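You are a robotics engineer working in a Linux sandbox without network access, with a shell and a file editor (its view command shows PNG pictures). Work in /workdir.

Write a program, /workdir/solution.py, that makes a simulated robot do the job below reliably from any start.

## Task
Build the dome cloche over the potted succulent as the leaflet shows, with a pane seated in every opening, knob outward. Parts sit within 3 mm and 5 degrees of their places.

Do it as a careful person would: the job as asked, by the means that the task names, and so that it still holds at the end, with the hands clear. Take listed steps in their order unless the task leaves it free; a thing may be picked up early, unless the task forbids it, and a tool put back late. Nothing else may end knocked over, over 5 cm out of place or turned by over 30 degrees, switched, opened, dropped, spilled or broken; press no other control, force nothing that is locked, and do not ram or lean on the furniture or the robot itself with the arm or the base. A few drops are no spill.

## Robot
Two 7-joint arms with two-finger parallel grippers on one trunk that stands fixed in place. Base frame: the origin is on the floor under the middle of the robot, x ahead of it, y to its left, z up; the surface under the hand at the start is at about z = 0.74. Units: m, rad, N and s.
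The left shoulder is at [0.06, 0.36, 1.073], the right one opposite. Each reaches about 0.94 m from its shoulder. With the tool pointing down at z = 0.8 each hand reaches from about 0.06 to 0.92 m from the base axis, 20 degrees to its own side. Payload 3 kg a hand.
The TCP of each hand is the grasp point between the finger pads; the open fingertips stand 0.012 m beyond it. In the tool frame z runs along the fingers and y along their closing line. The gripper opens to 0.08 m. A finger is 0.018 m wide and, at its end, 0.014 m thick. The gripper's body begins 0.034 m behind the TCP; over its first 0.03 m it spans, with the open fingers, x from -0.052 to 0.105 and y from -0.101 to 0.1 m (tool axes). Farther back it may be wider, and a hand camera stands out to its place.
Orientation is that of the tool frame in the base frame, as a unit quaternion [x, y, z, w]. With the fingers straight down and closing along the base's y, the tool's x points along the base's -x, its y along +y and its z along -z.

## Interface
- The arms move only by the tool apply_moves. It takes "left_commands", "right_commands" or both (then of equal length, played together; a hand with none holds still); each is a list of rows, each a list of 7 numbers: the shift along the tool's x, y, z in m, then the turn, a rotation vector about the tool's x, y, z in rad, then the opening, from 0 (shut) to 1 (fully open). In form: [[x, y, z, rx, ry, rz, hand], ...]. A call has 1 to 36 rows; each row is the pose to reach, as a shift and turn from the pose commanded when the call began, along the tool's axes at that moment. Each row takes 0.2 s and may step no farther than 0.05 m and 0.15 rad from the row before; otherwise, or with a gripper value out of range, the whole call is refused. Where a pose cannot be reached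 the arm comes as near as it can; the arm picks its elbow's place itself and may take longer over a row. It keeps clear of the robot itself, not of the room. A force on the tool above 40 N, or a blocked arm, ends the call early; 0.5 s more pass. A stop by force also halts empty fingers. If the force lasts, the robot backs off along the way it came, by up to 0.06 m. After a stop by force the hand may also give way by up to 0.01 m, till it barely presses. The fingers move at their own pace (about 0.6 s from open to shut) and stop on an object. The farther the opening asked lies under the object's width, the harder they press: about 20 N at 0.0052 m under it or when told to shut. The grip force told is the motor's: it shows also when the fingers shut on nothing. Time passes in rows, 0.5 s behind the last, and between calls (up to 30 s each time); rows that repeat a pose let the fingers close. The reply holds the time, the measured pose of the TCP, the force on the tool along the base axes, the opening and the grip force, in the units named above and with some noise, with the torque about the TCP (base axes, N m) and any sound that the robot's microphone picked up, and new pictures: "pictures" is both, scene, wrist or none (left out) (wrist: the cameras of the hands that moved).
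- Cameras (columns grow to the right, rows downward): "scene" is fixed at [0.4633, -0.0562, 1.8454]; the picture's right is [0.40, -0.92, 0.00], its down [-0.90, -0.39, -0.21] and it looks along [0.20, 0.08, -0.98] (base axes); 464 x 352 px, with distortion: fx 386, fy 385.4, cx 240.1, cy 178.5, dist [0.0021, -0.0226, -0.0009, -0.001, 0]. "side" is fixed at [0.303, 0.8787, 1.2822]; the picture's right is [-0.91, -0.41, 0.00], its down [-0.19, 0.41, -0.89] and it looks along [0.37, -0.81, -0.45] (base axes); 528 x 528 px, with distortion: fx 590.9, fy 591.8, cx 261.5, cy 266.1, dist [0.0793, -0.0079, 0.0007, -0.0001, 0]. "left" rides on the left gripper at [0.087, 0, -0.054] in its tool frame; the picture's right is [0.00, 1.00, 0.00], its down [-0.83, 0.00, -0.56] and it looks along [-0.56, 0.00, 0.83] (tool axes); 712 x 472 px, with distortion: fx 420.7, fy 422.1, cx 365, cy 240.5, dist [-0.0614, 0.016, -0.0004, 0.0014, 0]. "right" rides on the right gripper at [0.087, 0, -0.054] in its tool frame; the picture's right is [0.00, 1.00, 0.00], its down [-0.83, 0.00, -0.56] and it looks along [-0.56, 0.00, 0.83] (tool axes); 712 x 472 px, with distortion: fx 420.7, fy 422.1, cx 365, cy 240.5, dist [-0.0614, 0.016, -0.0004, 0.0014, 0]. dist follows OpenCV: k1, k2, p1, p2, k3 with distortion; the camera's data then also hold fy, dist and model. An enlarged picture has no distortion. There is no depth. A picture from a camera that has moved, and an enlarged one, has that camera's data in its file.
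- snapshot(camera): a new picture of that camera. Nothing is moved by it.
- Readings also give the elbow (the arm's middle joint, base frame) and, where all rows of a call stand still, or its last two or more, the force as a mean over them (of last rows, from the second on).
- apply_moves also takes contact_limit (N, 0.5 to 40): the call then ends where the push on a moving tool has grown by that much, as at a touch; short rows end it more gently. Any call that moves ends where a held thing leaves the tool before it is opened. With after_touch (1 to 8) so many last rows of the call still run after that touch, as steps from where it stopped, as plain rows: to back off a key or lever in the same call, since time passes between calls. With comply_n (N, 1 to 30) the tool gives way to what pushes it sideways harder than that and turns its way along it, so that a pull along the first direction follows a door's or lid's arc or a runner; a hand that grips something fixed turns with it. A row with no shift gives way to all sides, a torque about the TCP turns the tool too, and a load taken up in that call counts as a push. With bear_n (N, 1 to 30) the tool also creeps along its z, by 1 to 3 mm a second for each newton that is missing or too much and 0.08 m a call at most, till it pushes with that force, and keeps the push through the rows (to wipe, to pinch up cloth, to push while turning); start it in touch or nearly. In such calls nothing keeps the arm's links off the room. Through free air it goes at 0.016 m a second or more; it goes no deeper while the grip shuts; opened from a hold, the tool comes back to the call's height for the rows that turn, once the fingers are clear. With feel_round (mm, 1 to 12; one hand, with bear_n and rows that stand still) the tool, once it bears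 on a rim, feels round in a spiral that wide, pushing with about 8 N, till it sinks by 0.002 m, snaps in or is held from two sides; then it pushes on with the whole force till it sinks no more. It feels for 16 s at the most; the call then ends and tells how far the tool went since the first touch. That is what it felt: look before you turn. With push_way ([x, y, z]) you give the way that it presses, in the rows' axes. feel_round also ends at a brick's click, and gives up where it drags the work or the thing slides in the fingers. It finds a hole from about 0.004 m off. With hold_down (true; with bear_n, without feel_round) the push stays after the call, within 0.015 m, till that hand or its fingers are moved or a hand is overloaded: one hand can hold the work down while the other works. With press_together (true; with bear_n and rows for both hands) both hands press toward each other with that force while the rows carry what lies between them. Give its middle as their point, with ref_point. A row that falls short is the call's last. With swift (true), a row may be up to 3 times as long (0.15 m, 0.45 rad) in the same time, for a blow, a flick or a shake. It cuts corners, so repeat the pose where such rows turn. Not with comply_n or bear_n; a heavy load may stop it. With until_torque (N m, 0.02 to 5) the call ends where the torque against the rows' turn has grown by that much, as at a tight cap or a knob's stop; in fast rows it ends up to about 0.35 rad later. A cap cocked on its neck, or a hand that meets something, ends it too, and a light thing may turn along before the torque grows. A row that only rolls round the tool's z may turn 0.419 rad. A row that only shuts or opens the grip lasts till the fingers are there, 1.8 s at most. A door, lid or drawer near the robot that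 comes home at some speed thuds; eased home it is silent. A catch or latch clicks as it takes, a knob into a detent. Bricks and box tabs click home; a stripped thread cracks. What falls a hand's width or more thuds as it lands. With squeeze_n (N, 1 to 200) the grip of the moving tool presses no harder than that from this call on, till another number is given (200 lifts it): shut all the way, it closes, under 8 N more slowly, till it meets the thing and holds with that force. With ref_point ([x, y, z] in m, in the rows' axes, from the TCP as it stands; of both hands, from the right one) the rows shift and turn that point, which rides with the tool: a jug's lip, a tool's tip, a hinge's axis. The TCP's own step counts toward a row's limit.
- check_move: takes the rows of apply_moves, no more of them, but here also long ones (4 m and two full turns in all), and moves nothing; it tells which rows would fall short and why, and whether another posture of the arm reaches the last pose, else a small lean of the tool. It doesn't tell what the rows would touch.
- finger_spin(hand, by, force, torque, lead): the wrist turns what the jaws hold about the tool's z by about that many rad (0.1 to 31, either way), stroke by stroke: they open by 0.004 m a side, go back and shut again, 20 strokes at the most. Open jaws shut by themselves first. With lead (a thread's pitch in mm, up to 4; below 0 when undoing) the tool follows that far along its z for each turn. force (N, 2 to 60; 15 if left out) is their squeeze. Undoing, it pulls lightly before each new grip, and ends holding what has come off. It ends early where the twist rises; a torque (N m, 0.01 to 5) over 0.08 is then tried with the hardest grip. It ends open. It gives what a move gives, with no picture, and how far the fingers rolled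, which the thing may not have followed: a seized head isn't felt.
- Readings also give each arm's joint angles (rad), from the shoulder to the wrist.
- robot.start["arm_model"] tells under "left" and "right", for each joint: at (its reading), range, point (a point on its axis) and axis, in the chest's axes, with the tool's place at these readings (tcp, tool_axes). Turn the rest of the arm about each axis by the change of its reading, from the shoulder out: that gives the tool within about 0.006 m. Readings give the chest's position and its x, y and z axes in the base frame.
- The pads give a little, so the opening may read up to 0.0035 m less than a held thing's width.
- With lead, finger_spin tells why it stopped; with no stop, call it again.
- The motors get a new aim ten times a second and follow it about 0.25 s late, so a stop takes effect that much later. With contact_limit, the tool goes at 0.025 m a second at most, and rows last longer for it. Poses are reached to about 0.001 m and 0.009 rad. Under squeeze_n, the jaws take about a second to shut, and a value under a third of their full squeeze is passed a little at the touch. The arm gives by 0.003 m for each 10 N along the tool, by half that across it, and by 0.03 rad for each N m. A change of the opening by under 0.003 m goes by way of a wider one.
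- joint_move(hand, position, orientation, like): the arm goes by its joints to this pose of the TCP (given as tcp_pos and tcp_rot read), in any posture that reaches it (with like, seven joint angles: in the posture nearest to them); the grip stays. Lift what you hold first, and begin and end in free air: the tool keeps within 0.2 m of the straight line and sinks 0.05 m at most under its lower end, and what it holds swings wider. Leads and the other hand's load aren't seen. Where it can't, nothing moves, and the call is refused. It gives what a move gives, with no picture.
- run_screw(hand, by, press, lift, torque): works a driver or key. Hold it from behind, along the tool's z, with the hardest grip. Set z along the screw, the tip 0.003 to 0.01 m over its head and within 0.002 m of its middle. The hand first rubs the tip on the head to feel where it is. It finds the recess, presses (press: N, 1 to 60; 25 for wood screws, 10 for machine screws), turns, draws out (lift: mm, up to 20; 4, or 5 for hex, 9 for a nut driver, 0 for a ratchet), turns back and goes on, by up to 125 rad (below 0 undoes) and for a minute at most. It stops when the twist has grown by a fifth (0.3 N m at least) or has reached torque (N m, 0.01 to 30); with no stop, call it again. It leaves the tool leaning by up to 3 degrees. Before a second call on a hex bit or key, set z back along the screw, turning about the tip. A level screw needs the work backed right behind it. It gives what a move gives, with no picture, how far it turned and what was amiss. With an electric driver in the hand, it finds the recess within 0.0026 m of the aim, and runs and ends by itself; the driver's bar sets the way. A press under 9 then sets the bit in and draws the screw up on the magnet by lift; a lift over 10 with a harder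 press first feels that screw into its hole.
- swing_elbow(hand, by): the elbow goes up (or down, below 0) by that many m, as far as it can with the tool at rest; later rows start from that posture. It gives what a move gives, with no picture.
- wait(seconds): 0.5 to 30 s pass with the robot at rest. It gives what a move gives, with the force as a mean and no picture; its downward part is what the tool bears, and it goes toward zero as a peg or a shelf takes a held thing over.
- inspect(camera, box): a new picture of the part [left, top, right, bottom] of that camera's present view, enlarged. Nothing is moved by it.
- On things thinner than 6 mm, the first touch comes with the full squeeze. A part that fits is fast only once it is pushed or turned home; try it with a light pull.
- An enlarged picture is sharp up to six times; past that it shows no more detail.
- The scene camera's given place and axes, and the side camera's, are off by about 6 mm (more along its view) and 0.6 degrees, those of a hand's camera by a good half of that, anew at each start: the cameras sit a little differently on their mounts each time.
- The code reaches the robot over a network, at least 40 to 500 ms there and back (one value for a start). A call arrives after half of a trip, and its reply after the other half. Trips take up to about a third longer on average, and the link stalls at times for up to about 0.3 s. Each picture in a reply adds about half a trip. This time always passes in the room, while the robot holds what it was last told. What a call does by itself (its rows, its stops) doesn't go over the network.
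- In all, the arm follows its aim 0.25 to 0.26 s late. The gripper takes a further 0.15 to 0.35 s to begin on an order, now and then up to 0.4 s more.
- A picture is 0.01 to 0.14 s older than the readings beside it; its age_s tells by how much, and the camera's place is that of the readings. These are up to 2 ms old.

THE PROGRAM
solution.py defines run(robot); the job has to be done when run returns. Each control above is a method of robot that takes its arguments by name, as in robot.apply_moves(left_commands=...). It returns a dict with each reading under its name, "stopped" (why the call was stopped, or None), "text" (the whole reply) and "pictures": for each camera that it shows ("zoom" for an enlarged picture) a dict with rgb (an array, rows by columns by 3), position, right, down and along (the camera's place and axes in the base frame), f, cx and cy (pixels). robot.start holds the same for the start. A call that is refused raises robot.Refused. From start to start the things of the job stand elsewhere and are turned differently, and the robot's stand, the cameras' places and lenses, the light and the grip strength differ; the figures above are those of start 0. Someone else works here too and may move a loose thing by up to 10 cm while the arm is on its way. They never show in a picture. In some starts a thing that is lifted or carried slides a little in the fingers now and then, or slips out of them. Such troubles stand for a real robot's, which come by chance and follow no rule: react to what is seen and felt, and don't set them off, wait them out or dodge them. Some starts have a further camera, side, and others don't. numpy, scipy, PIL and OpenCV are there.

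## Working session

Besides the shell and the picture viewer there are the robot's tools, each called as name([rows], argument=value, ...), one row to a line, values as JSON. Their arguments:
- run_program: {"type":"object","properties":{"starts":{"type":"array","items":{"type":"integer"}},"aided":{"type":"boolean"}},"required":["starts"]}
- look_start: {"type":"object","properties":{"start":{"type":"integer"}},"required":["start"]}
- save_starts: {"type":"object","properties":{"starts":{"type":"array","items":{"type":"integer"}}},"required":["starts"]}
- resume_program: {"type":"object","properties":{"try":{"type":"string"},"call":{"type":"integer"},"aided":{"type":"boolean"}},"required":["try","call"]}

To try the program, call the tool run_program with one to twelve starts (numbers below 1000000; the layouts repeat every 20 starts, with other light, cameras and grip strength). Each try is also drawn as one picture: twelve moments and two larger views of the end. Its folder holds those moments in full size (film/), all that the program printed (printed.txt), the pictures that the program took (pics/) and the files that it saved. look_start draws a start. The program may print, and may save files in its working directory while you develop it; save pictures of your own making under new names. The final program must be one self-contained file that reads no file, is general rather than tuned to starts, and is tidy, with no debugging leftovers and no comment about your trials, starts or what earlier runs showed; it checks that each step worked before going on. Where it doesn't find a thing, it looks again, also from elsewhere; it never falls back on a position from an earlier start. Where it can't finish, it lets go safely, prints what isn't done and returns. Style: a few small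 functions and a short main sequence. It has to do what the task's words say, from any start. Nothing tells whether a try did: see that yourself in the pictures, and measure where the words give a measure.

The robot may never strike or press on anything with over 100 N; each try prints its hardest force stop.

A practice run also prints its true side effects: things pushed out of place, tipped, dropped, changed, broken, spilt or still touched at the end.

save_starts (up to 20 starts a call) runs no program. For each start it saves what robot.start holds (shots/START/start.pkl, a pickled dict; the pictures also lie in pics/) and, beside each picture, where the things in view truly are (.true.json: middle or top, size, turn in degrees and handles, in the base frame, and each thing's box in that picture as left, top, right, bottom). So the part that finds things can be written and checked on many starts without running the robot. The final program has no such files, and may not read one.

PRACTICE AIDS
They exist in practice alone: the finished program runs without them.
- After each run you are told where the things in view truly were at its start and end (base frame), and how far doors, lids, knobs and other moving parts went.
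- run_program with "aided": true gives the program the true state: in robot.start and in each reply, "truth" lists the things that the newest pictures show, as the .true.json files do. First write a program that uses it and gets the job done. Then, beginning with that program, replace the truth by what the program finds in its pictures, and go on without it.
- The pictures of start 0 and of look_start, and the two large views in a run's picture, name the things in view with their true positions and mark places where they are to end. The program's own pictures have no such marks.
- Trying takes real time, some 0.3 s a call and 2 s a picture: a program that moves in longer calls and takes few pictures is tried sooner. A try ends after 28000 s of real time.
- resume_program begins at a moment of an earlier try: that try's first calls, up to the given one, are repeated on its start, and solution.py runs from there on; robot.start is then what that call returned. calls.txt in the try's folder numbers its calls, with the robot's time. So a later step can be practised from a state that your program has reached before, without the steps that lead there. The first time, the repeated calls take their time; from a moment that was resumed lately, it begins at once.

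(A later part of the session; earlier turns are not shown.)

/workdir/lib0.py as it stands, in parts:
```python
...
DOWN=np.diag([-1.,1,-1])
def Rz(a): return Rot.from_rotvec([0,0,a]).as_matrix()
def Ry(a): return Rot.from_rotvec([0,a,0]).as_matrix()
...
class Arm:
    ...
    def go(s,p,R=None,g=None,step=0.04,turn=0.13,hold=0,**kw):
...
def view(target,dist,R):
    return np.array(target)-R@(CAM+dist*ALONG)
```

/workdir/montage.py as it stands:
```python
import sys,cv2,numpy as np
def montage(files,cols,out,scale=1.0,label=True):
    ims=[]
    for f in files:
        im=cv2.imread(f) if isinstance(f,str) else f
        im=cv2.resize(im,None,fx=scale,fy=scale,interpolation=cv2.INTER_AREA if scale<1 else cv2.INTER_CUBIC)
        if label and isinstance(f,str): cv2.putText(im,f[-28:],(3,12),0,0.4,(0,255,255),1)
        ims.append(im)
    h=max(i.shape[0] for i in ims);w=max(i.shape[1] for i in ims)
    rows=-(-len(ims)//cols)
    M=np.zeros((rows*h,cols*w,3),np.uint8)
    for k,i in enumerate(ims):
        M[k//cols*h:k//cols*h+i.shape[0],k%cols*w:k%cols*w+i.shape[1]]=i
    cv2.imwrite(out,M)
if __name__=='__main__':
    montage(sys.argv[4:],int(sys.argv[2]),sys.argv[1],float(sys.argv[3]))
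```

run_program(starts=[0], aided=true)

```text
start 0: the program ran to its end; ended at 18 s after 13 calls; force stops 0; side effects: none; picture: runs/002_start0/film.png
truly, at the start (base frame, m): cloche deck middle [0.763, 0.124, 0.751], turned -101.0 degrees; dome frame middle [0.74, 0.389, 0.792], turned -91.0 degrees; potted succulent middle [0.886, -0.114, 0.776], turned 85.0 degrees; five-sided pane middle [0.721, -0.192, 0.757], turned 85.0 degrees; six-sided pane middle [0.65, -0.094, 0.757], turned 122.0 degrees; six-sided pane middle [0.635, -0.272, 0.757], turned 109.0 degrees; six-sided pane middle [0.8, -0.196, 0.757], turned 118.0 degrees; six-sided pane middle [0.871, -0.292, 0.757], turned 115.0 degrees; six-sided pane middle [0.714, -0.278, 0.757], turned 122.0 degrees; five-sided pane middle [0.642, -0.186, 0.757], turned 79.0 degrees; five-sided pane middle [0.729, -0.104, 0.757], turned 88.0 degrees; five-sided pane middle [0.807, -0.11, 0.757], turned 85.0 degrees; five-sided pane middle [0.793, -0.288, 0.757], turned 92.0 degrees; five-sided pane middle [0.878, -0.206, 0.757], turned 79.0 degrees; dome pane board middle [0.761, -0.193, 0.744], turned -95.0 degrees; cloche leaflet middle [1.064, 0.054, 0.873], turned -91.0 degrees
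truly, at the end (base frame, m): cloche deck middle [0.763, 0.124, 0.751], turned -101.0 degrees; dome frame middle [0.74, 0.389, 0.792], turned -91.0 degrees; potted succulent middle [0.886, -0.114, 0.776], turned 85.0 degrees; five-sided pane middle [0.721, -0.192, 0.757], turned 85.0 degrees; six-sided pane middle [0.65, -0.094, 0.757], turned 122.0 degrees; six-sided pane middle [0.635, -0.272, 0.757], turned 109.0 degrees; six-sided pane middle [0.8, -0.196, 0.757], turned 118.0 degrees; six-sided pane middle [0.871, -0.292, 0.757], turned 115.0 degrees; six-sided pane middle [0.714, -0.278, 0.757], turned 122.0 degrees; five-sided pane middle [0.642, -0.186, 0.757], turned 79.0 degrees; five-sided pane middle [0.729, -0.104, 0.757], turned 88.0 degrees; five-sided pane middle [0.807, -0.11, 0.757], turned 85.0 degrees; five-sided pane middle [0.793, -0.288, 0.757], turned 92.0 degrees; five-sided pane middle [0.878, -0.206, 0.757], turned 79.0 degrees; dome pane board middle [0.761, -0.193, 0.744], turned -95.0 degrees; cloche leaflet middle [1.064, 0.054, 0.873], turned -91.0 degrees
ht_force: [-0.3, -0.8, 0.1]
right_moment: [0.02, -0.02, -0.03]
right_opening: 0.0801
right_gripper_force: 0.1
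right_joint angles: [0.038, -0.079, 0.0, 2.286, 0.0, 0.932, 0.037]
right_elbow: [0.1162, -0.3575, 1.3963]
left joints allow a turn about the tool's z of: [3.665, -2.094]
chest position: [-0.0, -0.0002, 1.0729]
chest axes: [[1.0, 0.0, 0.0], [0.0, 1.0, 0.0], [0.0, 0.0, 1.0]]
left go [0.7873 0.124  0.9396] err [-29.1 227.8  31.1] 0.0523 stop None F [0.2, -0.9, 0.4] op 0.08 [0.005, 1.171, 0.017, 0.417, -0.01, 2.0, 0.012]
t: 13.2
left_tcp_pos: [0.7582, 0.3518, 0.9707]
left_tcp_rot: [0.001, 0.975, 0.0, -0.222]
left_force: [0.2, -0.9, 0.4]
left_moment: [0.02, 0.01, -0.01]
left_opening: 0.08
left_gripper_force: 0.0
left_joint angles: [0.005, 1.171, 0.017, 0.417, -0.01, 2.0, 0.012]
left_elbow: [0.3837, 0.3583, 1.1187]
left hand out of reach, approached as far as the arm can: row 2 (row 2: the arm is stretched; short by 0.039 m and 0.017 rad)
right_tcp_pos: [0.5626, -0.3411, 1.0253]
right_tcp_rot: [0.0, 1.0, 0.0, 0.0]
right_force: [-0.8, 0.7, -0.5]
right_moment: [0.01, -0.03, 0.02]
right_opening: 0.0801
right_gripper_force: 0.1
right_joint angles: [0.038, -0.079, 0.0, 2.288, 0.0, 0.932, 0.037]
right_elbow: [0.1166, -0.3573, 1.3948]
left joints allow a turn about the tool's z of: [3.665, -2.094]
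chest position: [-0.0, -0.0002, 1.0729]
chest axes: [[1.0, -0.0001, 0.0], [0.0001, 1.0, 0.0], [0.0, 0.0, 1.0]]
right go [ 0.7766 -0.19    1.0192] err [-36.2 -24.6   1.5] 0.0894 stop None F [-0.1, -0.2, 0.6] op 0.0801 [0.161, 0.988, 0.07, 0.627, 0.024, 1.932, 0.209]
t: 15.7
left_tcp_pos: [0.7581, 0.3517, 0.9708]
left_tcp_rot: [0.001, 0.975, 0.0, -0.222]
left_force: [-0.3, 0.6, 0.8]
left_moment: [0.0, -0.05, 0.04]
left_opening: 0.08
left_gripper_force: 0.1
left_joint angles: [0.005, 1.168, 0.017, 0.424, -0.01, 1.997, 0.014]
left_elbow: [0.3858, 0.3574, 1.121]
right_tcp_pos: [0.7404, -0.2146, 1.0207]
right_tcp_rot: [-0.003, 0.979, -0.001, -0.204]
right_force: [-0.1, -0.2, 0.6]
right_moment: [-0.02, -0.03, -0.02]
right_opening: 0.0801
right_gripper_force: 0.1
right_joint angles: [0.161, 0.988, 0.07, 0.627, 0.024, 1.932, 0.209]
right_elbow: [0.3643, -0.3038, 1.1774]
right hand out of reach, approached as far as the arm can: row 6 (row 6: the arm is stretched; short by 0.006 m and 0.017 rad)
right joints allow a turn about the tool's z of: [1.92, -4.014]
chest position: [-0.0002, -0.0002, 1.0729]
chest axes: [[1.0, 0.0001, 0.0002], [-0.0001, 1.0, 0.0], [-0.0002, 0.0, 1.0]]
```

```bash
cd /workdir; ls -R runs/002_start0; cat runs/002_start0/calls.txt; head -60 runs/002_start0/printed.txt
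```

```text
runs/002_start0:
calls.txt
film
film.png
pics
printed.txt
solution.py

runs/002_start0/film:
00_0s.png
01_0s.png
02_9s.png
03_9s.png
04_9s.png
05_9s.png
06_16s.png
07_16s.png
08_16s.png
09_16s.png
10_18s.png
11_18s.png

runs/002_start0/pics:
000_left.json
000_left.png
000_right.json
000_right.png
000_scene.json
000_scene.png
000_side.json
000_side.png
001_left.json
001_left.png
002_zoom.json
002_zoom.png
003_zoom.json
003_zoom.png
004_zoom.json
004_zoom.png
005_zoom.json
005_zoom.png
006_left.json
006_left.png
008_left.json
008_left.png
009_zoom.json
009_zoom.png
010_left.json
010_left.png
011_right.json
011_right.png
013_zoom.json
013_zoom.png
014_zoom.json
014_zoom.png
015_zoom.json
015_zoom.png
1 2.7 s apply_moves
2 3.3 s inspect
3 3.8 s inspect
4 4.4 s inspect
5 5.0 s inspect
6 8.8 s apply_moves
7 11.1 s apply_moves
8 11.7 s inspect
9 13.2 s apply_moves
10 15.7 s apply_moves
11 16.3 s inspect
12 16.9 s inspect
13 17.4 s inspect
left go [0.8302 0.054  1.0493] err [ 0.1 -0.1  0.7] 0.0003 stop None F [0.2, -0.3, -0.3] op 0.08 [0.407, 0.747, -0.002, 1.152, -0.23, 0.838, 0.525]
left go [0.6865 0.389  0.9528] err [ 1.3 -0.8  1.7] 0.0060 stop None F [-0.7, 0.2, -0.3] op 0.08 [-0.045, 0.365, 0.0, 1.888, 0.003, 0.887, -0.051]
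left go [0.7643 0.389  0.9796] err [-8.  -0.3 -2.4] 0.0586 stop None F [0.2, -1.4, -0.3] op 0.08 [-0.035, 1.056, -0.005, 0.613, -0.01, 1.916, -0.042]
t: 11.1
left_tcp_pos: [0.7563, 0.3887, 0.9772]
left_tcp_rot: [0.001, 0.976, -0.001, -0.219]
left_force: [0.2, -1.4, -0.3]
left_moment: [-0.01, 0.02, 0.01]
left_opening: 0.08
left_gripper_force: 0.1
left_joint angles: [-0.035, 1.056, -0.005, 0.613, -0.01, 1.916, -0.042]
left_elbow: [0.3714, 0.3705, 1.158]
left hand out of reach, approached as far as the arm can: row 4 (row 4: the arm is stretched; short by 0.009 m and 0.052 rad)
right_tcp_pos: [0.5628, -0.3409, 1.0253]
right_tcp_rot: [0.0, 1.0, 0.0, 0.0]
right_force: [-0.3, -0.8, 0.1]
right_moment: [0.02, -0.02, -0.03]
right_opening: 0.0801
right_gripper_force: 0.1
right_joint angles: [0.038, -0.079, 0.0, 2.286, 0.0, 0.932, 0.037]
right_elbow: [0.1162, -0.3575, 1.3963]
left joints allow a turn about the tool's z of: [3.665, -2.094]
chest position: [-0.0, -0.0002, 1.0729]
chest axes: [[1.0, 0.0, 0.0], [0.0, 1.0, 0.0], [0.0, 0.0, 1.0]]
left go [0.7873 0.124  0.9396] err [-29.1 227.8  31.1] 0.0523 stop None F [0.2, -0.9, 0.4] op 0.08 [0.005, 1.171, 0.017, 0.417, -0.01, 2.0, 0.012]
t: 13.2
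left_tcp_pos: [0.7582, 0.3518, 0.9707]
left_tcp_rot: [0.001, 0.975, 0.0, -0.222]
left_force: [0.2, -0.9, 0.4]
left_moment: [0.02, 0.01, -0.01]
left_opening: 0.08
left_gripper_force: 0.0
left_joint angles: [0.005, 1.171, 0.017, 0.417, -0.01, 2.0, 0.012]
left_elbow: [0.3837, 0.3583, 1.1187]
left hand out of reach, approached as far as the arm can: row 2 (row 2: the arm is stretched; short by 0.039 m and 0.017 rad)
right_tcp_pos: [0.5626, -0.3411, 1.0253]
right_tcp_rot: [0.0, 1.0, 0.0, 0.0]
right_force: [-0.8, 0.7, -0.5]
right_moment: [0.01, -0.03, 0.02]
right_opening: 0.0801
right_gripper_force: 0.1
right_joint angles: [0.038, -0.079, 0.0, 2.288, 0.0, 0.932, 0.037]
right_elbow: [0.1166, -0.3573, 1.3948]
left joints allow a turn about the tool's z of: [3.665, -2.094]
chest position: [-0.0, -0.0002, 1.0729]
chest axes: [[1.0, -0.0001, 0.0], [0.0001, 1.0, 0.0], [0.0, 0.0, 1.0]]
right go [ 0.7766 -0.19    1.0192] err [-36.2 -24.6   1.5] 0.0894 stop None F [-0.1, -0.2, 0.6] op 0.0801 [0.161, 0.988, 0.07, 0.627, 0.024, 1.932, 0.209]
t: 15.7
left_tcp_pos: [0.7581, 0.3517, 0.9708]
left_tcp_rot: [0.001, 0.975, 0.0, -0.222]
left_force: [-0.3, 0.6, 0.8]
left_moment: [0.0, -0.05, 0.04]
left_opening: 0.08
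left_gripper_force: 0.1
left_joint angles: [0.005, 1.168, 0.017, 0.424, -0.01, 1.997, 0.014]
left_elbow: [0.3858, 0.3574, 1.121]
right_tcp_pos: [0.7404, -0.2146, 1.0207]
right_tcp_rot: [-0.003, 0.979, -0.001, -0.204]
right_force: [-0.1, -0.2, 0.6]
right_moment: [-0.02, -0.03, -0.02]
```

View /workdir/runs/002_start0/pics/001_left.png

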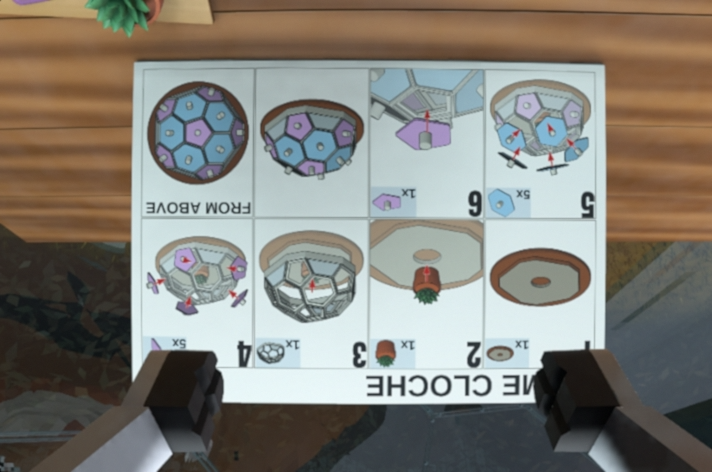

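```bash
cd /workdir; P=runs/002_start0/pics; python3 montage.py v/a.png 2 1 $P/00[2345]_zoom.png; python3 montage.py v/b.png 2 1 $P/006_left.png $P/008_left.png $P/009_zoom.png $P/011_right.png;  python3 montage.py v/c.png 3 1 $P/01[345]_zoom.png; cat $P/002_zoom.json
```

```text
{"position": [0.7291, 0.0544, 1.0607], "right": [0.0, 1.0, -0.0018], "down": [0.4998, 0.0015, 0.8662], "along": [0.8662, -0.0009, -0.4998], "f": 1079.1, "cx": 686.9, "cy": 475.7, "age_s": 0.017}
```

View /workdir/v/a.png

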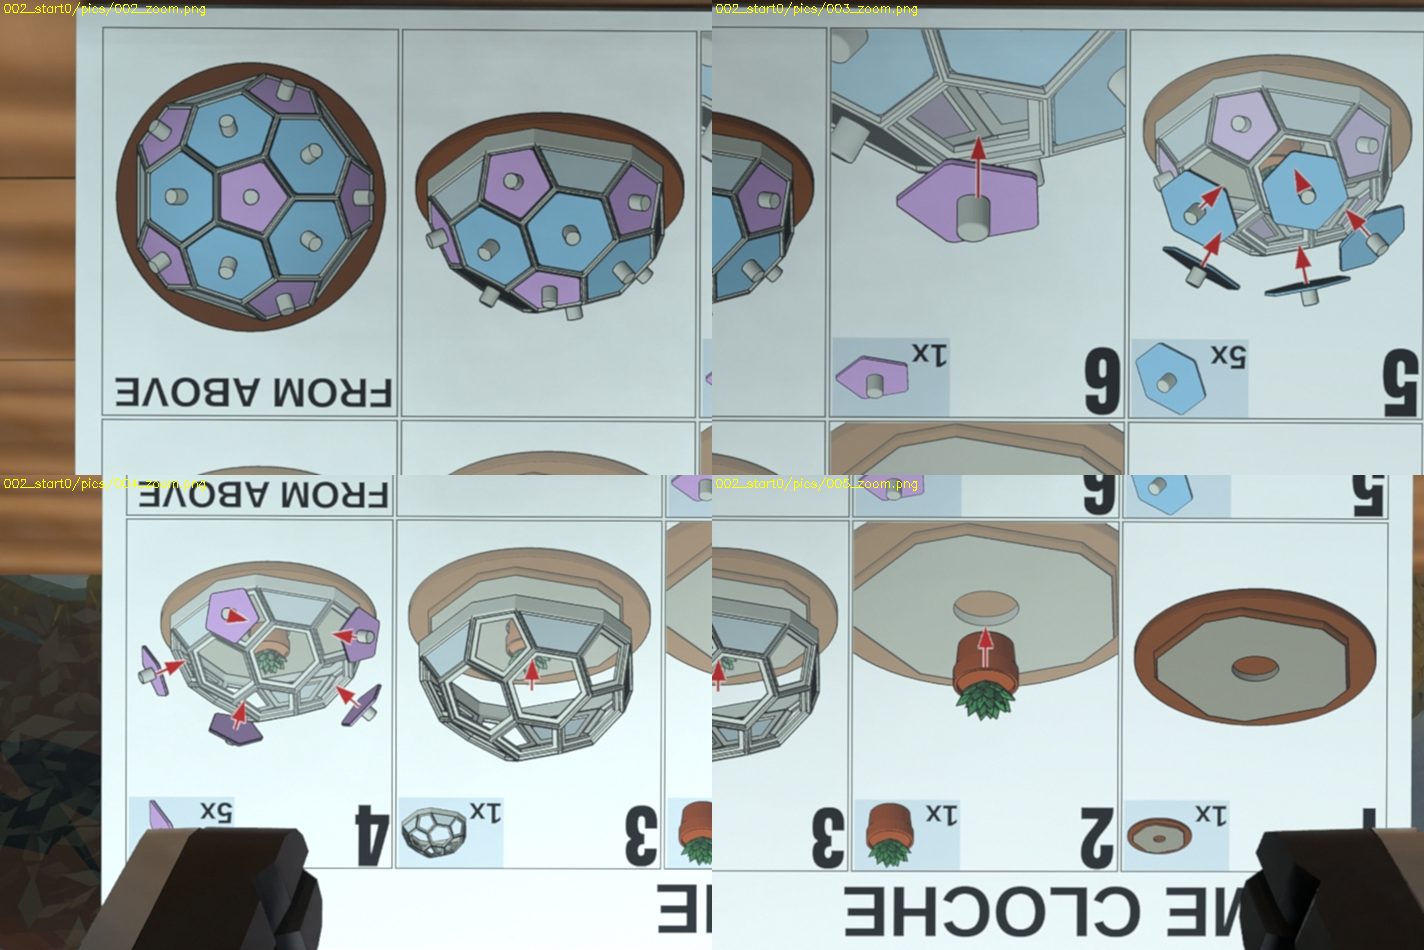

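View /workdir/v/b.png

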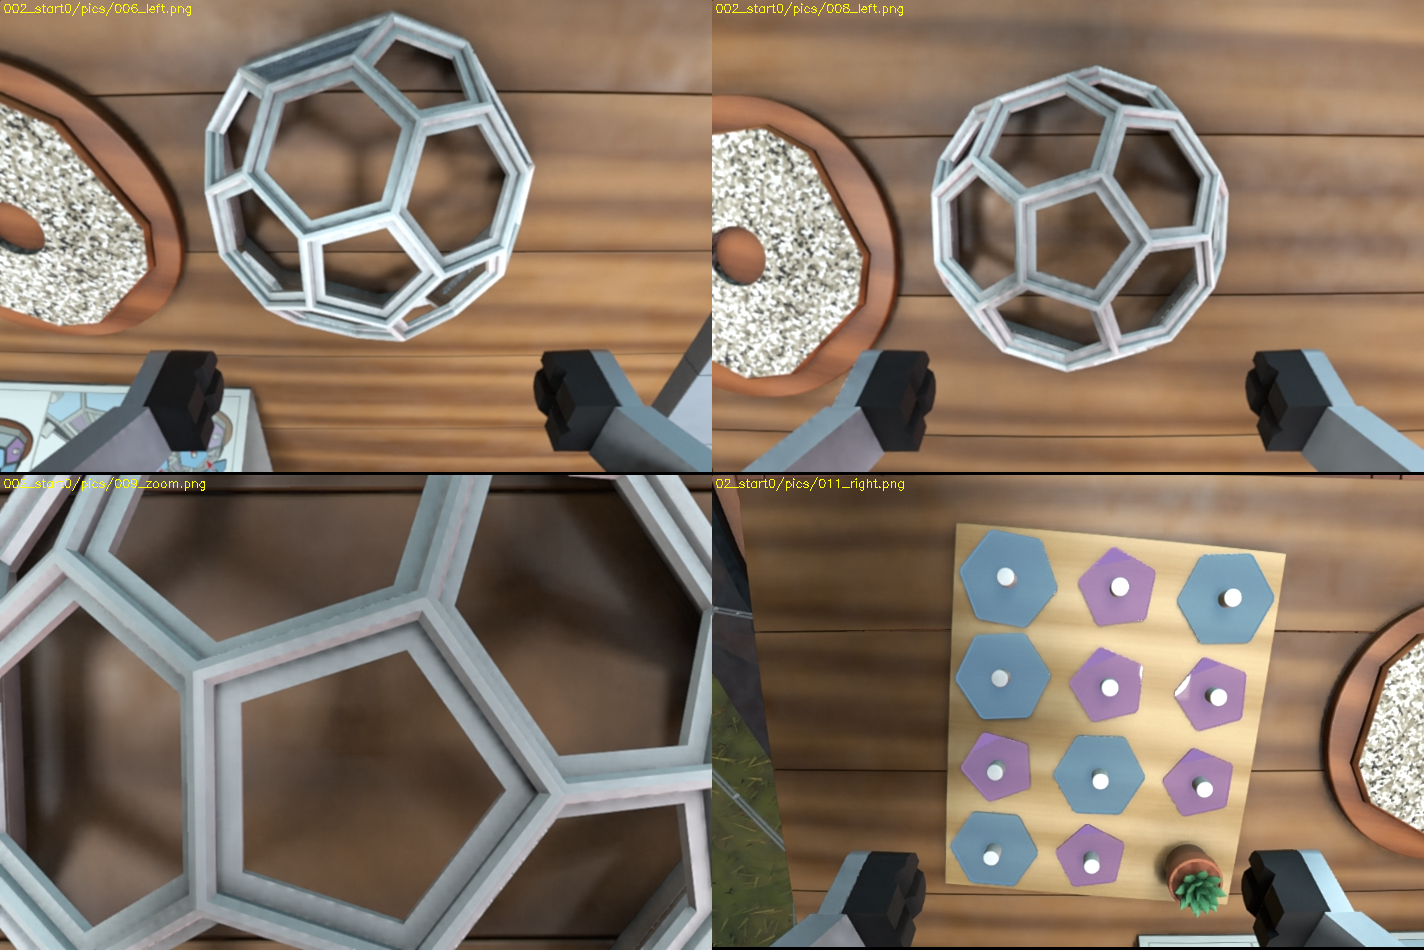

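View /workdir/v/c.png

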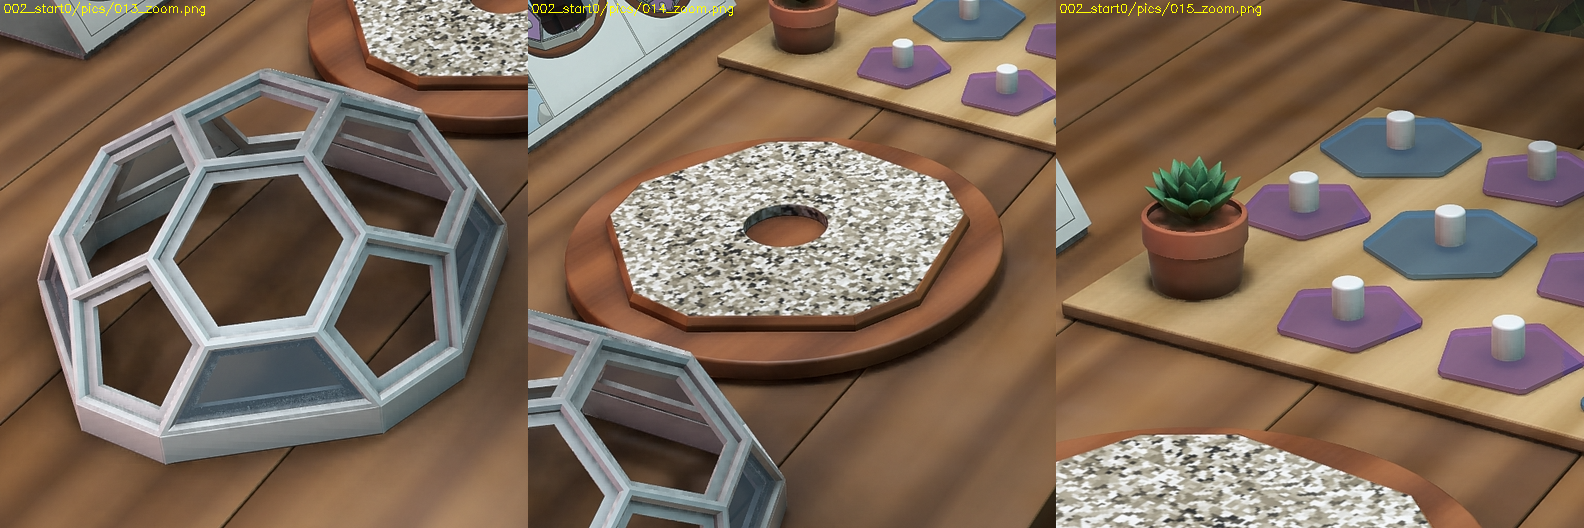

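```bash
cd /workdir
cat lib0.py > solution.py; cat >> solution.py <<'E'
def run(robot):
    L=Arm(robot,'left');Rr=Arm(robot,'right')
    print(robot.start['truth'][:2])
    Z=[0,0,712,472]
    def tiles(cam,boxes):
        for b in boxes: robot.inspect(camera=cam,box=b)
    F=np.array([0.74,0.389,0.815])
    for yaw,pitch,d in ((0,0.3,0.22),(-1.4,0.0,0.2),(1.4,-0.2,0.22),(3.0,0.3,0.2)):
        R=Rz(yaw)@Ry(pitch)@DOWN
        L.go(view(F,d,R),R,pictures='wrist',hold=2)
        tiles('left',[[215,90,515,390],[305,180,425,300]])
    R=Ry(0.3)@DOWN
    D=np.array([0.763,0.124,0.762])
    L.go(np.array([0.7,0.25,0.98]),R)
    for yaw,pitch,d in ((-0.3,0.0,0.26),(-1.6,0.0,0.26)):
        R=Rz(yaw)@Ry(pitch)@DOWN
        L.go(view(D,d,R),R,pictures='wrist',hold=2)
        tiles('left',[[150,30,580,430]])
    L.go(D+[0,0,0.05],DOWN,g=0,hold=3,pictures='wrist')
    tiles('side',[[130,220,270,360]])
    L.go(D+[0,0,0.015],DOWN)
    L.go(D+[0,0,-0.005],DOWN,step=0.002,contact_limit=3)
    L.go(L.p+[0,0,0.002],DOWN)
    tiles('side',[[150,250,240,340]])
    for k in range(4):
        L.go(L.p+[-0.01,0,0],DOWN,step=0.003,hold=2,contact_limit=25)
    o=L.go(L.p,DOWN,g=0.5,hold=5)
    print(o['text'])
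    o=L.go(L.p,Rz(0.4)@DOWN,turn=0.05,hold=2)
    print(o['text'])
    L.go(L.p,g=0,hold=4)
    L.go(L.p+[0,0,0.15])
    for T,yaw,pitch,d in (((0.642,-0.186,0.755),0,0.3,0.15),((0.635,-0.272,0.755),0,0.3,0.15),((0.64,-0.23,0.755),-1.5,0.0,0.18),((0.64,-0.23,0.755),1.5,-0.3,0.18),((0.886,-0.114,0.776),0.3,-0.4,0.2)):
        R=Rz(yaw)@Ry(pitch)@DOWN
        Rr.go(view(T,d,R),R,pictures='wrist',hold=2)
        tiles('right',[[185,90,545,390]])
E
```

```text
(no output)
```

run_program(starts=[0], aided=true)

```text
start 0: the program ran to its end; ended at 88 s after 41 calls; force stops 0; side effects: none; picture: runs/003_start0/film.png
truly, at the start (base frame, m): cloche deck middle [0.763, 0.124, 0.751], turned -101.0 degrees; dome frame middle [0.74, 0.389, 0.792], turned -91.0 degrees; potted succulent middle [0.886, -0.114, 0.776], turned 85.0 degrees; five-sided pane middle [0.721, -0.192, 0.757], turned 85.0 degrees; six-sided pane middle [0.65, -0.094, 0.757], turned 122.0 degrees; six-sided pane middle [0.635, -0.272, 0.757], turned 109.0 degrees; six-sided pane middle [0.8, -0.196, 0.757], turned 118.0 degrees; six-sided pane middle [0.871, -0.292, 0.757], turned 115.0 degrees; six-sided pane middle [0.714, -0.278, 0.757], turned 122.0 degrees; five-sided pane middle [0.642, -0.186, 0.757], turned 79.0 degrees; five-sided pane middle [0.729, -0.104, 0.757], turned 88.0 degrees; five-sided pane middle [0.807, -0.11, 0.757], turned 85.0 degrees; five-sided pane middle [0.793, -0.288, 0.757], turned 92.0 degrees; five-sided pane middle [0.878, -0.206, 0.757], turned 79.0 degrees; dome pane board middle [0.761, -0.193, 0.744], turned -95.0 degrees; cloche leaflet middle [1.064, 0.054, 0.873], turned -91.0 degrees
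truly, at the end (base frame, m): cloche deck middle [0.727, 0.125, 0.751], turned -97.0 degrees; dome frame middle [0.74, 0.389, 0.792], turned -91.0 degrees; potted succulent middle [0.886, -0.114, 0.776], turned 85.0 degrees; five-sided pane middle [0.721, -0.192, 0.757], turned 85.0 degrees; six-sided pane middle [0.65, -0.094, 0.757], turned 122.0 degrees; six-sided pane middle [0.635, -0.272, 0.757], turned 109.0 degrees; six-sided pane middle [0.8, -0.196, 0.757], turned 118.0 degrees; six-sided pane middle [0.871, -0.292, 0.757], turned 115.0 degrees; six-sided pane middle [0.714, -0.278, 0.757], turned 122.0 degrees; five-sided pane middle [0.642, -0.186, 0.757], turned 79.0 degrees; five-sided pane middle [0.729, -0.104, 0.757], turned 88.0 degrees; five-sided pane middle [0.807, -0.11, 0.757], turned 85.0 degrees; five-sided pane middle [0.793, -0.288, 0.757], turned 92.0 degrees; five-sided pane middle [0.878, -0.206, 0.757], turned 79.0 degrees; dome pane board middle [0.761, -0.193, 0.744], turned -95.0 degrees; cloche leaflet middle [1.064, 0.054, 0.873], turned -91.0 degrees
0254]
right_tcp_rot: [0.0, 1.0, 0.0, 0.0]
right_force: [-1.0, -0.5, 0.7]
right_mean force: [0.02, -0.04, -0.08]
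right_moment: [0.02, 0.0, 0.02]
right_opening: 0.0801
right_gripper_force: 0.0
right_joint angles: [0.038, -0.079, 0.0, 2.288, 0.0, 0.934, 0.037]
right_elbow: [0.1161, -0.3589, 1.3927]
left joints allow a turn about the tool's z of: [4.363, -2.269]
chest position: [-0.0, -0.0002, 1.0729]
chest axes: [[1.0, 0.0, 0.0], [0.0, 1.0, 0.0], [0.0, 0.0, 1.0]]
left go [0.7219 0.1248 0.7684] err [2.  0.5 1.3] 0.0130 stop None F [4.8, 0.1, 2.8] op 0.0119 [1.117, 1.354, -1.119, 1.438, 1.274, 1.157, 0.178]
t: 62.1
left_tcp_pos: [0.7239, 0.1253, 0.7697]
left_tcp_rot: [-0.193, 0.981, 0.0, 0.003]
left_force: [4.8, 0.1, 2.8]
left_mean force: [4.37, -0.37, 2.8]
left_moment: [0.04, -0.01, -0.22]
left_opening: 0.0119
left_gripper_force: 0.0
left_joint angles: [1.117, 1.354, -1.119, 1.438, 1.274, 1.157, 0.178]
left_elbow: [0.2629, 0.1091, 1.1099]
right_tcp_pos: [0.5626, -0.3408, 1.0253]
right_tcp_rot: [0.0, 1.0, 0.0, 0.0]
right_force: [-0.4, 0.1, 0.3]
right_mean force: [0.08, 0.14, 0.09]
right_moment: [0.0, 0.01, -0.01]
right_opening: 0.0801
right_gripper_force: 0.1
right_joint angles: [0.038, -0.079, 0.0, 2.288, 0.0, 0.934, 0.037]
right_elbow: [0.1161, -0.3589, 1.3927]
left joints allow a turn about the tool's z of: [4.712, -1.745]
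chest position: [-0.0, -0.0002, 1.0729]
chest axes: [[1.0, 0.0, 0.0], [0.0, 1.0, 0.0], [0.0, 0.0, 1.0]]
left go [0.7219 0.1248 0.7684] err [-0.1  0.1  0. ] 0.0039 stop None F [-0.5, -0.5, -0.7] op 0.0 [1.117, 1.353, -1.115, 1.442, 1.272, 1.159, 0.192]
left go [0.7219 0.1248 0.9184] err [ 0.6 -0.4 -0.4] 0.0048 stop None F [0.2, 0.4, 0.1] op 0.0 [1.185, 1.166, -1.283, 1.478, 1.129, 1.342, 0.22]
right go [ 0.6653 -0.186   0.8211] err [-0.3  0.1 -1.5] 0.0030 stop None F [-0.1, 0.1, 0.3] op 0.0801 [0.183, 0.733, 0.091, 1.618, 0.016, 1.082, 0.253]
right go [ 0.6583 -0.272   0.8211] err [-0.6 -0.1 -0.4] 0.0035 stop None F [0.1, 0.4, 0.2] op 0.0801 [0.087, 0.665, 0.056, 1.735, 0.005, 1.037, 0.133]
right go [ 0.639  -0.2159  0.8499] err [-0.2 -0.6 -0.5] 0.0025 stop None F [0.5, 0.6, 1.0] op 0.0801 [0.461, 0.476, -0.218, 2.046, 0.164, 0.634, 1.634]
right go [ 0.6371 -0.2715  0.8414] err [-0.2 -1.   0.3] 0.0023 stop None F [0.0, 0.3, -0.4] op 0.0801 [-0.576, 0.569, 0.67, 2.133, -0.084, 0.52, -1.419]
right go [ 0.8222 -0.1337  0.8687] err [-1.3 -0.1 -0.5] 0.0059 stop None F [-0.2, -0.7, 0.5] op 0.0801 [0.255, 0.848, 0.04, 1.454, -0.042, 0.442, 0.003]
```

```bash
cd /workdir; grep -E " go |hand|sound|\[\{" runs/003_start0/printed.txt | cut -c1-400; ls runs/003_start0/pics | grep png | tr '\n' ' '
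```

```text
[{'name': 'cloche deck', 'centre': [0.763, 0.124, 0.751], 'size': [0.242, 0.241, 0.022], 'yaw': -101.0, 'tilt': 0, 'foot_top_z': [0.74, 0.762]}, {'name': 'dome frame', 'centre': [0.74, 0.389, 0.792], 'size': [0.212, 0.223, 0.104], 'yaw': -91.0, 'tilt': 0, 'foot_top_z': [0.74, 0.843]}]
left go [0.7428 0.389  0.9481] err [0.4 0.  0.2] 0.0046 stop None F [0.3, -0.3, -0.3] op 0.08 [-0.019, 0.75, -0.03, 1.227, 0.007, 1.464, -0.042]
left go [0.7357 0.414  0.9264] err [ 0.4 -0.6  0.9] 0.0063 stop None F [0.8, 0.3, 0.4] op 0.08 [-0.251, 0.555, 0.202, 1.67, -0.138, 0.93, -1.395]
left go [0.7296 0.3286 0.9331] err [ 0.2 -1.3 -0. ] 0.0033 stop None F [-0.7, -1.2, -0.2] op 0.08 [0.389, 0.534, -0.344, 1.733, -0.04, 0.883, 1.517]
left go [0.7314 0.3902 0.9289] err [ 0.5 -5.8  1.3] 0.1405 stop None F [-0.3, -0.2, 0.0] op 0.08 [1.061, 1.274, -1.475, 1.833, 1.527, 1.246, 2.075]
left hand out of reach, approached as far as the arm can: row 13 (row 13: joint 7 at its end (1 is at the shoulder); short by 0.005 m and 0.14 rad)
left go [0.7  0.25 0.98] err [-0.1  0.5 -0.6] 0.0052 stop None F [0.0, 0.3, 0.4] op 0.08 [0.955, 1.094, -1.337, 1.358, 0.956, 1.754, -0.325]
left go [0.7065 0.1415 0.923 ] err [-1.2  0.8 -2.1] 0.0030 stop None F [-0.5, 0.2, 0.1] op 0.08 [1.237, 1.134, -1.306, 1.583, 1.121, 1.325, -0.531]
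left go [0.7647 0.1831 0.923 ] err [-0.5 -0.1 -1.2] 0.0064 stop None F [0.2, 0.0, -0.6] op 0.08 [0.963, 1.089, -1.129, 1.351, 0.977, 1.302, -1.792]
left go [0.763 0.124 0.812] err [-0.7  0.7 -2. ] 0.0094 stop None F [-0.7, -0.2, 0.8] op 0.0 [0.995, 1.347, -1.141, 1.243, 1.197, 1.257, -0.141]
left go [0.763 0.124 0.777] err [-1.9  0.6 -1.2] 0.0082 stop None F [0.9, -0.3, 0.4] op 0.0 [0.984, 1.403, -1.122, 1.222, 1.236, 1.222, -0.143]
left go [0.763 0.124 0.757] err [-1.1  0.8  9.4] 0.0094 stop stopped in row 7 (left hand): the force on the tool changed by as much as was asked; the commanded pose now lies on the row's line, as far along as the tool got F [1.3, 0.1, 0.7] op 0.0 [0.97, 1.415, -1.108, 1.206, 1.236, 1.21, -0.14]
stopped in row 7 (left hand): the force on the tool changed by as much as was asked; the commanded pose now lies on the row's line, as far along as the tool got
left go [0.7619 0.1248 0.7684] err [ 0.1  0.  -0.1] 0.0085 stop None F [0.2, -0.8, 0.6] op 0.0 [0.981, 1.408, -1.108, 1.225, 1.243, 1.196, -0.14]
left go [0.7519 0.1248 0.7684] err [1.2 0.1 0. ] 0.0082 stop None F [5.4, 0.1, -0.6] op 0.0 [1.014, 1.391, -1.105, 1.283, 1.246, 1.18, -0.159]
left go [0.7419 0.1248 0.7684] err [1.3 0.1 1.2] 0.0117 stop None F [4.3, 1.0, 1.9] op 0.0 [1.049, 1.37, -1.101, 1.34, 1.248, 1.164, -0.173]
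left go [0.7319 0.1248 0.7684] err [1.9 0.2 1.1] 0.0104 stop None F [6.2, -0.9, 2.7] op 0.0 [1.079, 1.353, -1.098, 1.393, 1.251, 1.15, -0.192]
left go [0.7219 0.1248 0.7684] err [2.  0.4 1.3] 0.0110 stop None F [6.5, 0.4, 2.1] op 0.0 [1.108, 1.335, -1.096, 1.442, 1.253, 1.138, -0.206]
left go [0.7219 0.1248 0.7684] err [2.3 0.3 1.4] 0.0110 stop None F [0.9, 0.5, -0.2] op 0.0031 [1.108, 1.335, -1.096, 1.442, 1.253, 1.136, -0.204]
left go [0.7219 0.1248 0.7684] err [2.  0.5 1.3] 0.0130 stop None F [4.8, 0.1, 2.8] op 0.0119 [1.117, 1.354, -1.119, 1.438, 1.274, 1.157, 0.178]
left go [0.7219 0.1248 0.7684] err [-0.1  0.1  0. ] 0.0039 stop None F [-0.5, -0.5, -0.7] op 0.0 [1.117, 1.353, -1.115, 1.442, 1.272, 1.159, 0.192]
left go [0.7219 0.1248 0.9184] err [ 0.6 -0.4 -0.4] 0.0048 stop None F [0.2, 0.4, 0.1] op 0.0 [1.185, 1.166, -1.283, 1.478, 1.129, 1.342, 0.22]
right go [ 0.6653 -0.186   0.8211] err [-0.3  0.1 -1.5] 0.0030 stop None F [-0.1, 0.1, 0.3] op 0.0801 [0.183, 0.733, 0.091, 1.618, 0.016, 1.082, 0.253]
right go [ 0.6583 -0.272   0.8211] err [-0.6 -0.1 -0.4] 0.0035 stop None F [0.1, 0.4, 0.2] op 0.0801 [0.087, 0.665, 0.056, 1.735, 0.005, 1.037, 0.133]
right go [ 0.639  -0.2159  0.8499] err [-0.2 -0.6 -0.5] 0.0025 stop None F [0.5, 0.6, 1.0] op 0.0801 [0.461, 0.476, -0.218, 2.046, 0.164, 0.634, 1.634]
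right go [ 0.6371 -0.2715  0.8414] err [-0.2 -1.   0.3] 0.0023 stop None F [0.0, 0.3, -0.4] op 0.0801 [-0.576, 0.569, 0.67, 2.133, -0.084, 0.52, -1.419]
right go [ 0.8222 -0.1337  0.8687] err [-1.3 -0.1 -0.5] 0.0059 stop None F [-0.2, -0.7, 0.5] op 0.0801 [0.255, 0.848, 0.04, 1.454, -0.042, 0.442, 0.003]
000_left.png 000_right.png 000_scene.png 000_side.png 001_left.png 002_zoom.png 003_zoom.png 004_left.png 006_zoom.png 007_zoom.png 008_left.png 010_zoom.png 011_zoom.png 012_left.png 014_zoom.png 015_zoom.png 018_left.png 019_zoom.png 020_left.png 022_zoom.png 023_left.png 024_zoom.png 029_zoom.png 042_right.png 043_zoom.png 044_right.png 046_zoom.png 047_right.png 048_zoom.png 050_right.png 052_zoom.png 053_right.png 054_zoom.png 
```

```bash
cd /workdir; P=runs/003_start0/pics; python3 montage.py v/a.png 3 1.3 $P/00[26]_zoom.png $P/010_zoom.png $P/00[37]_zoom.png $P/011_zoom.png; python3 montage.py v/b.png 3 1 $P/019_zoom.png $P/024_zoom.png $P/029_zoom.png $P/043_zoom.png $P/046_zoom.png $P/054_zoom.png
```

```text
(no output)
```

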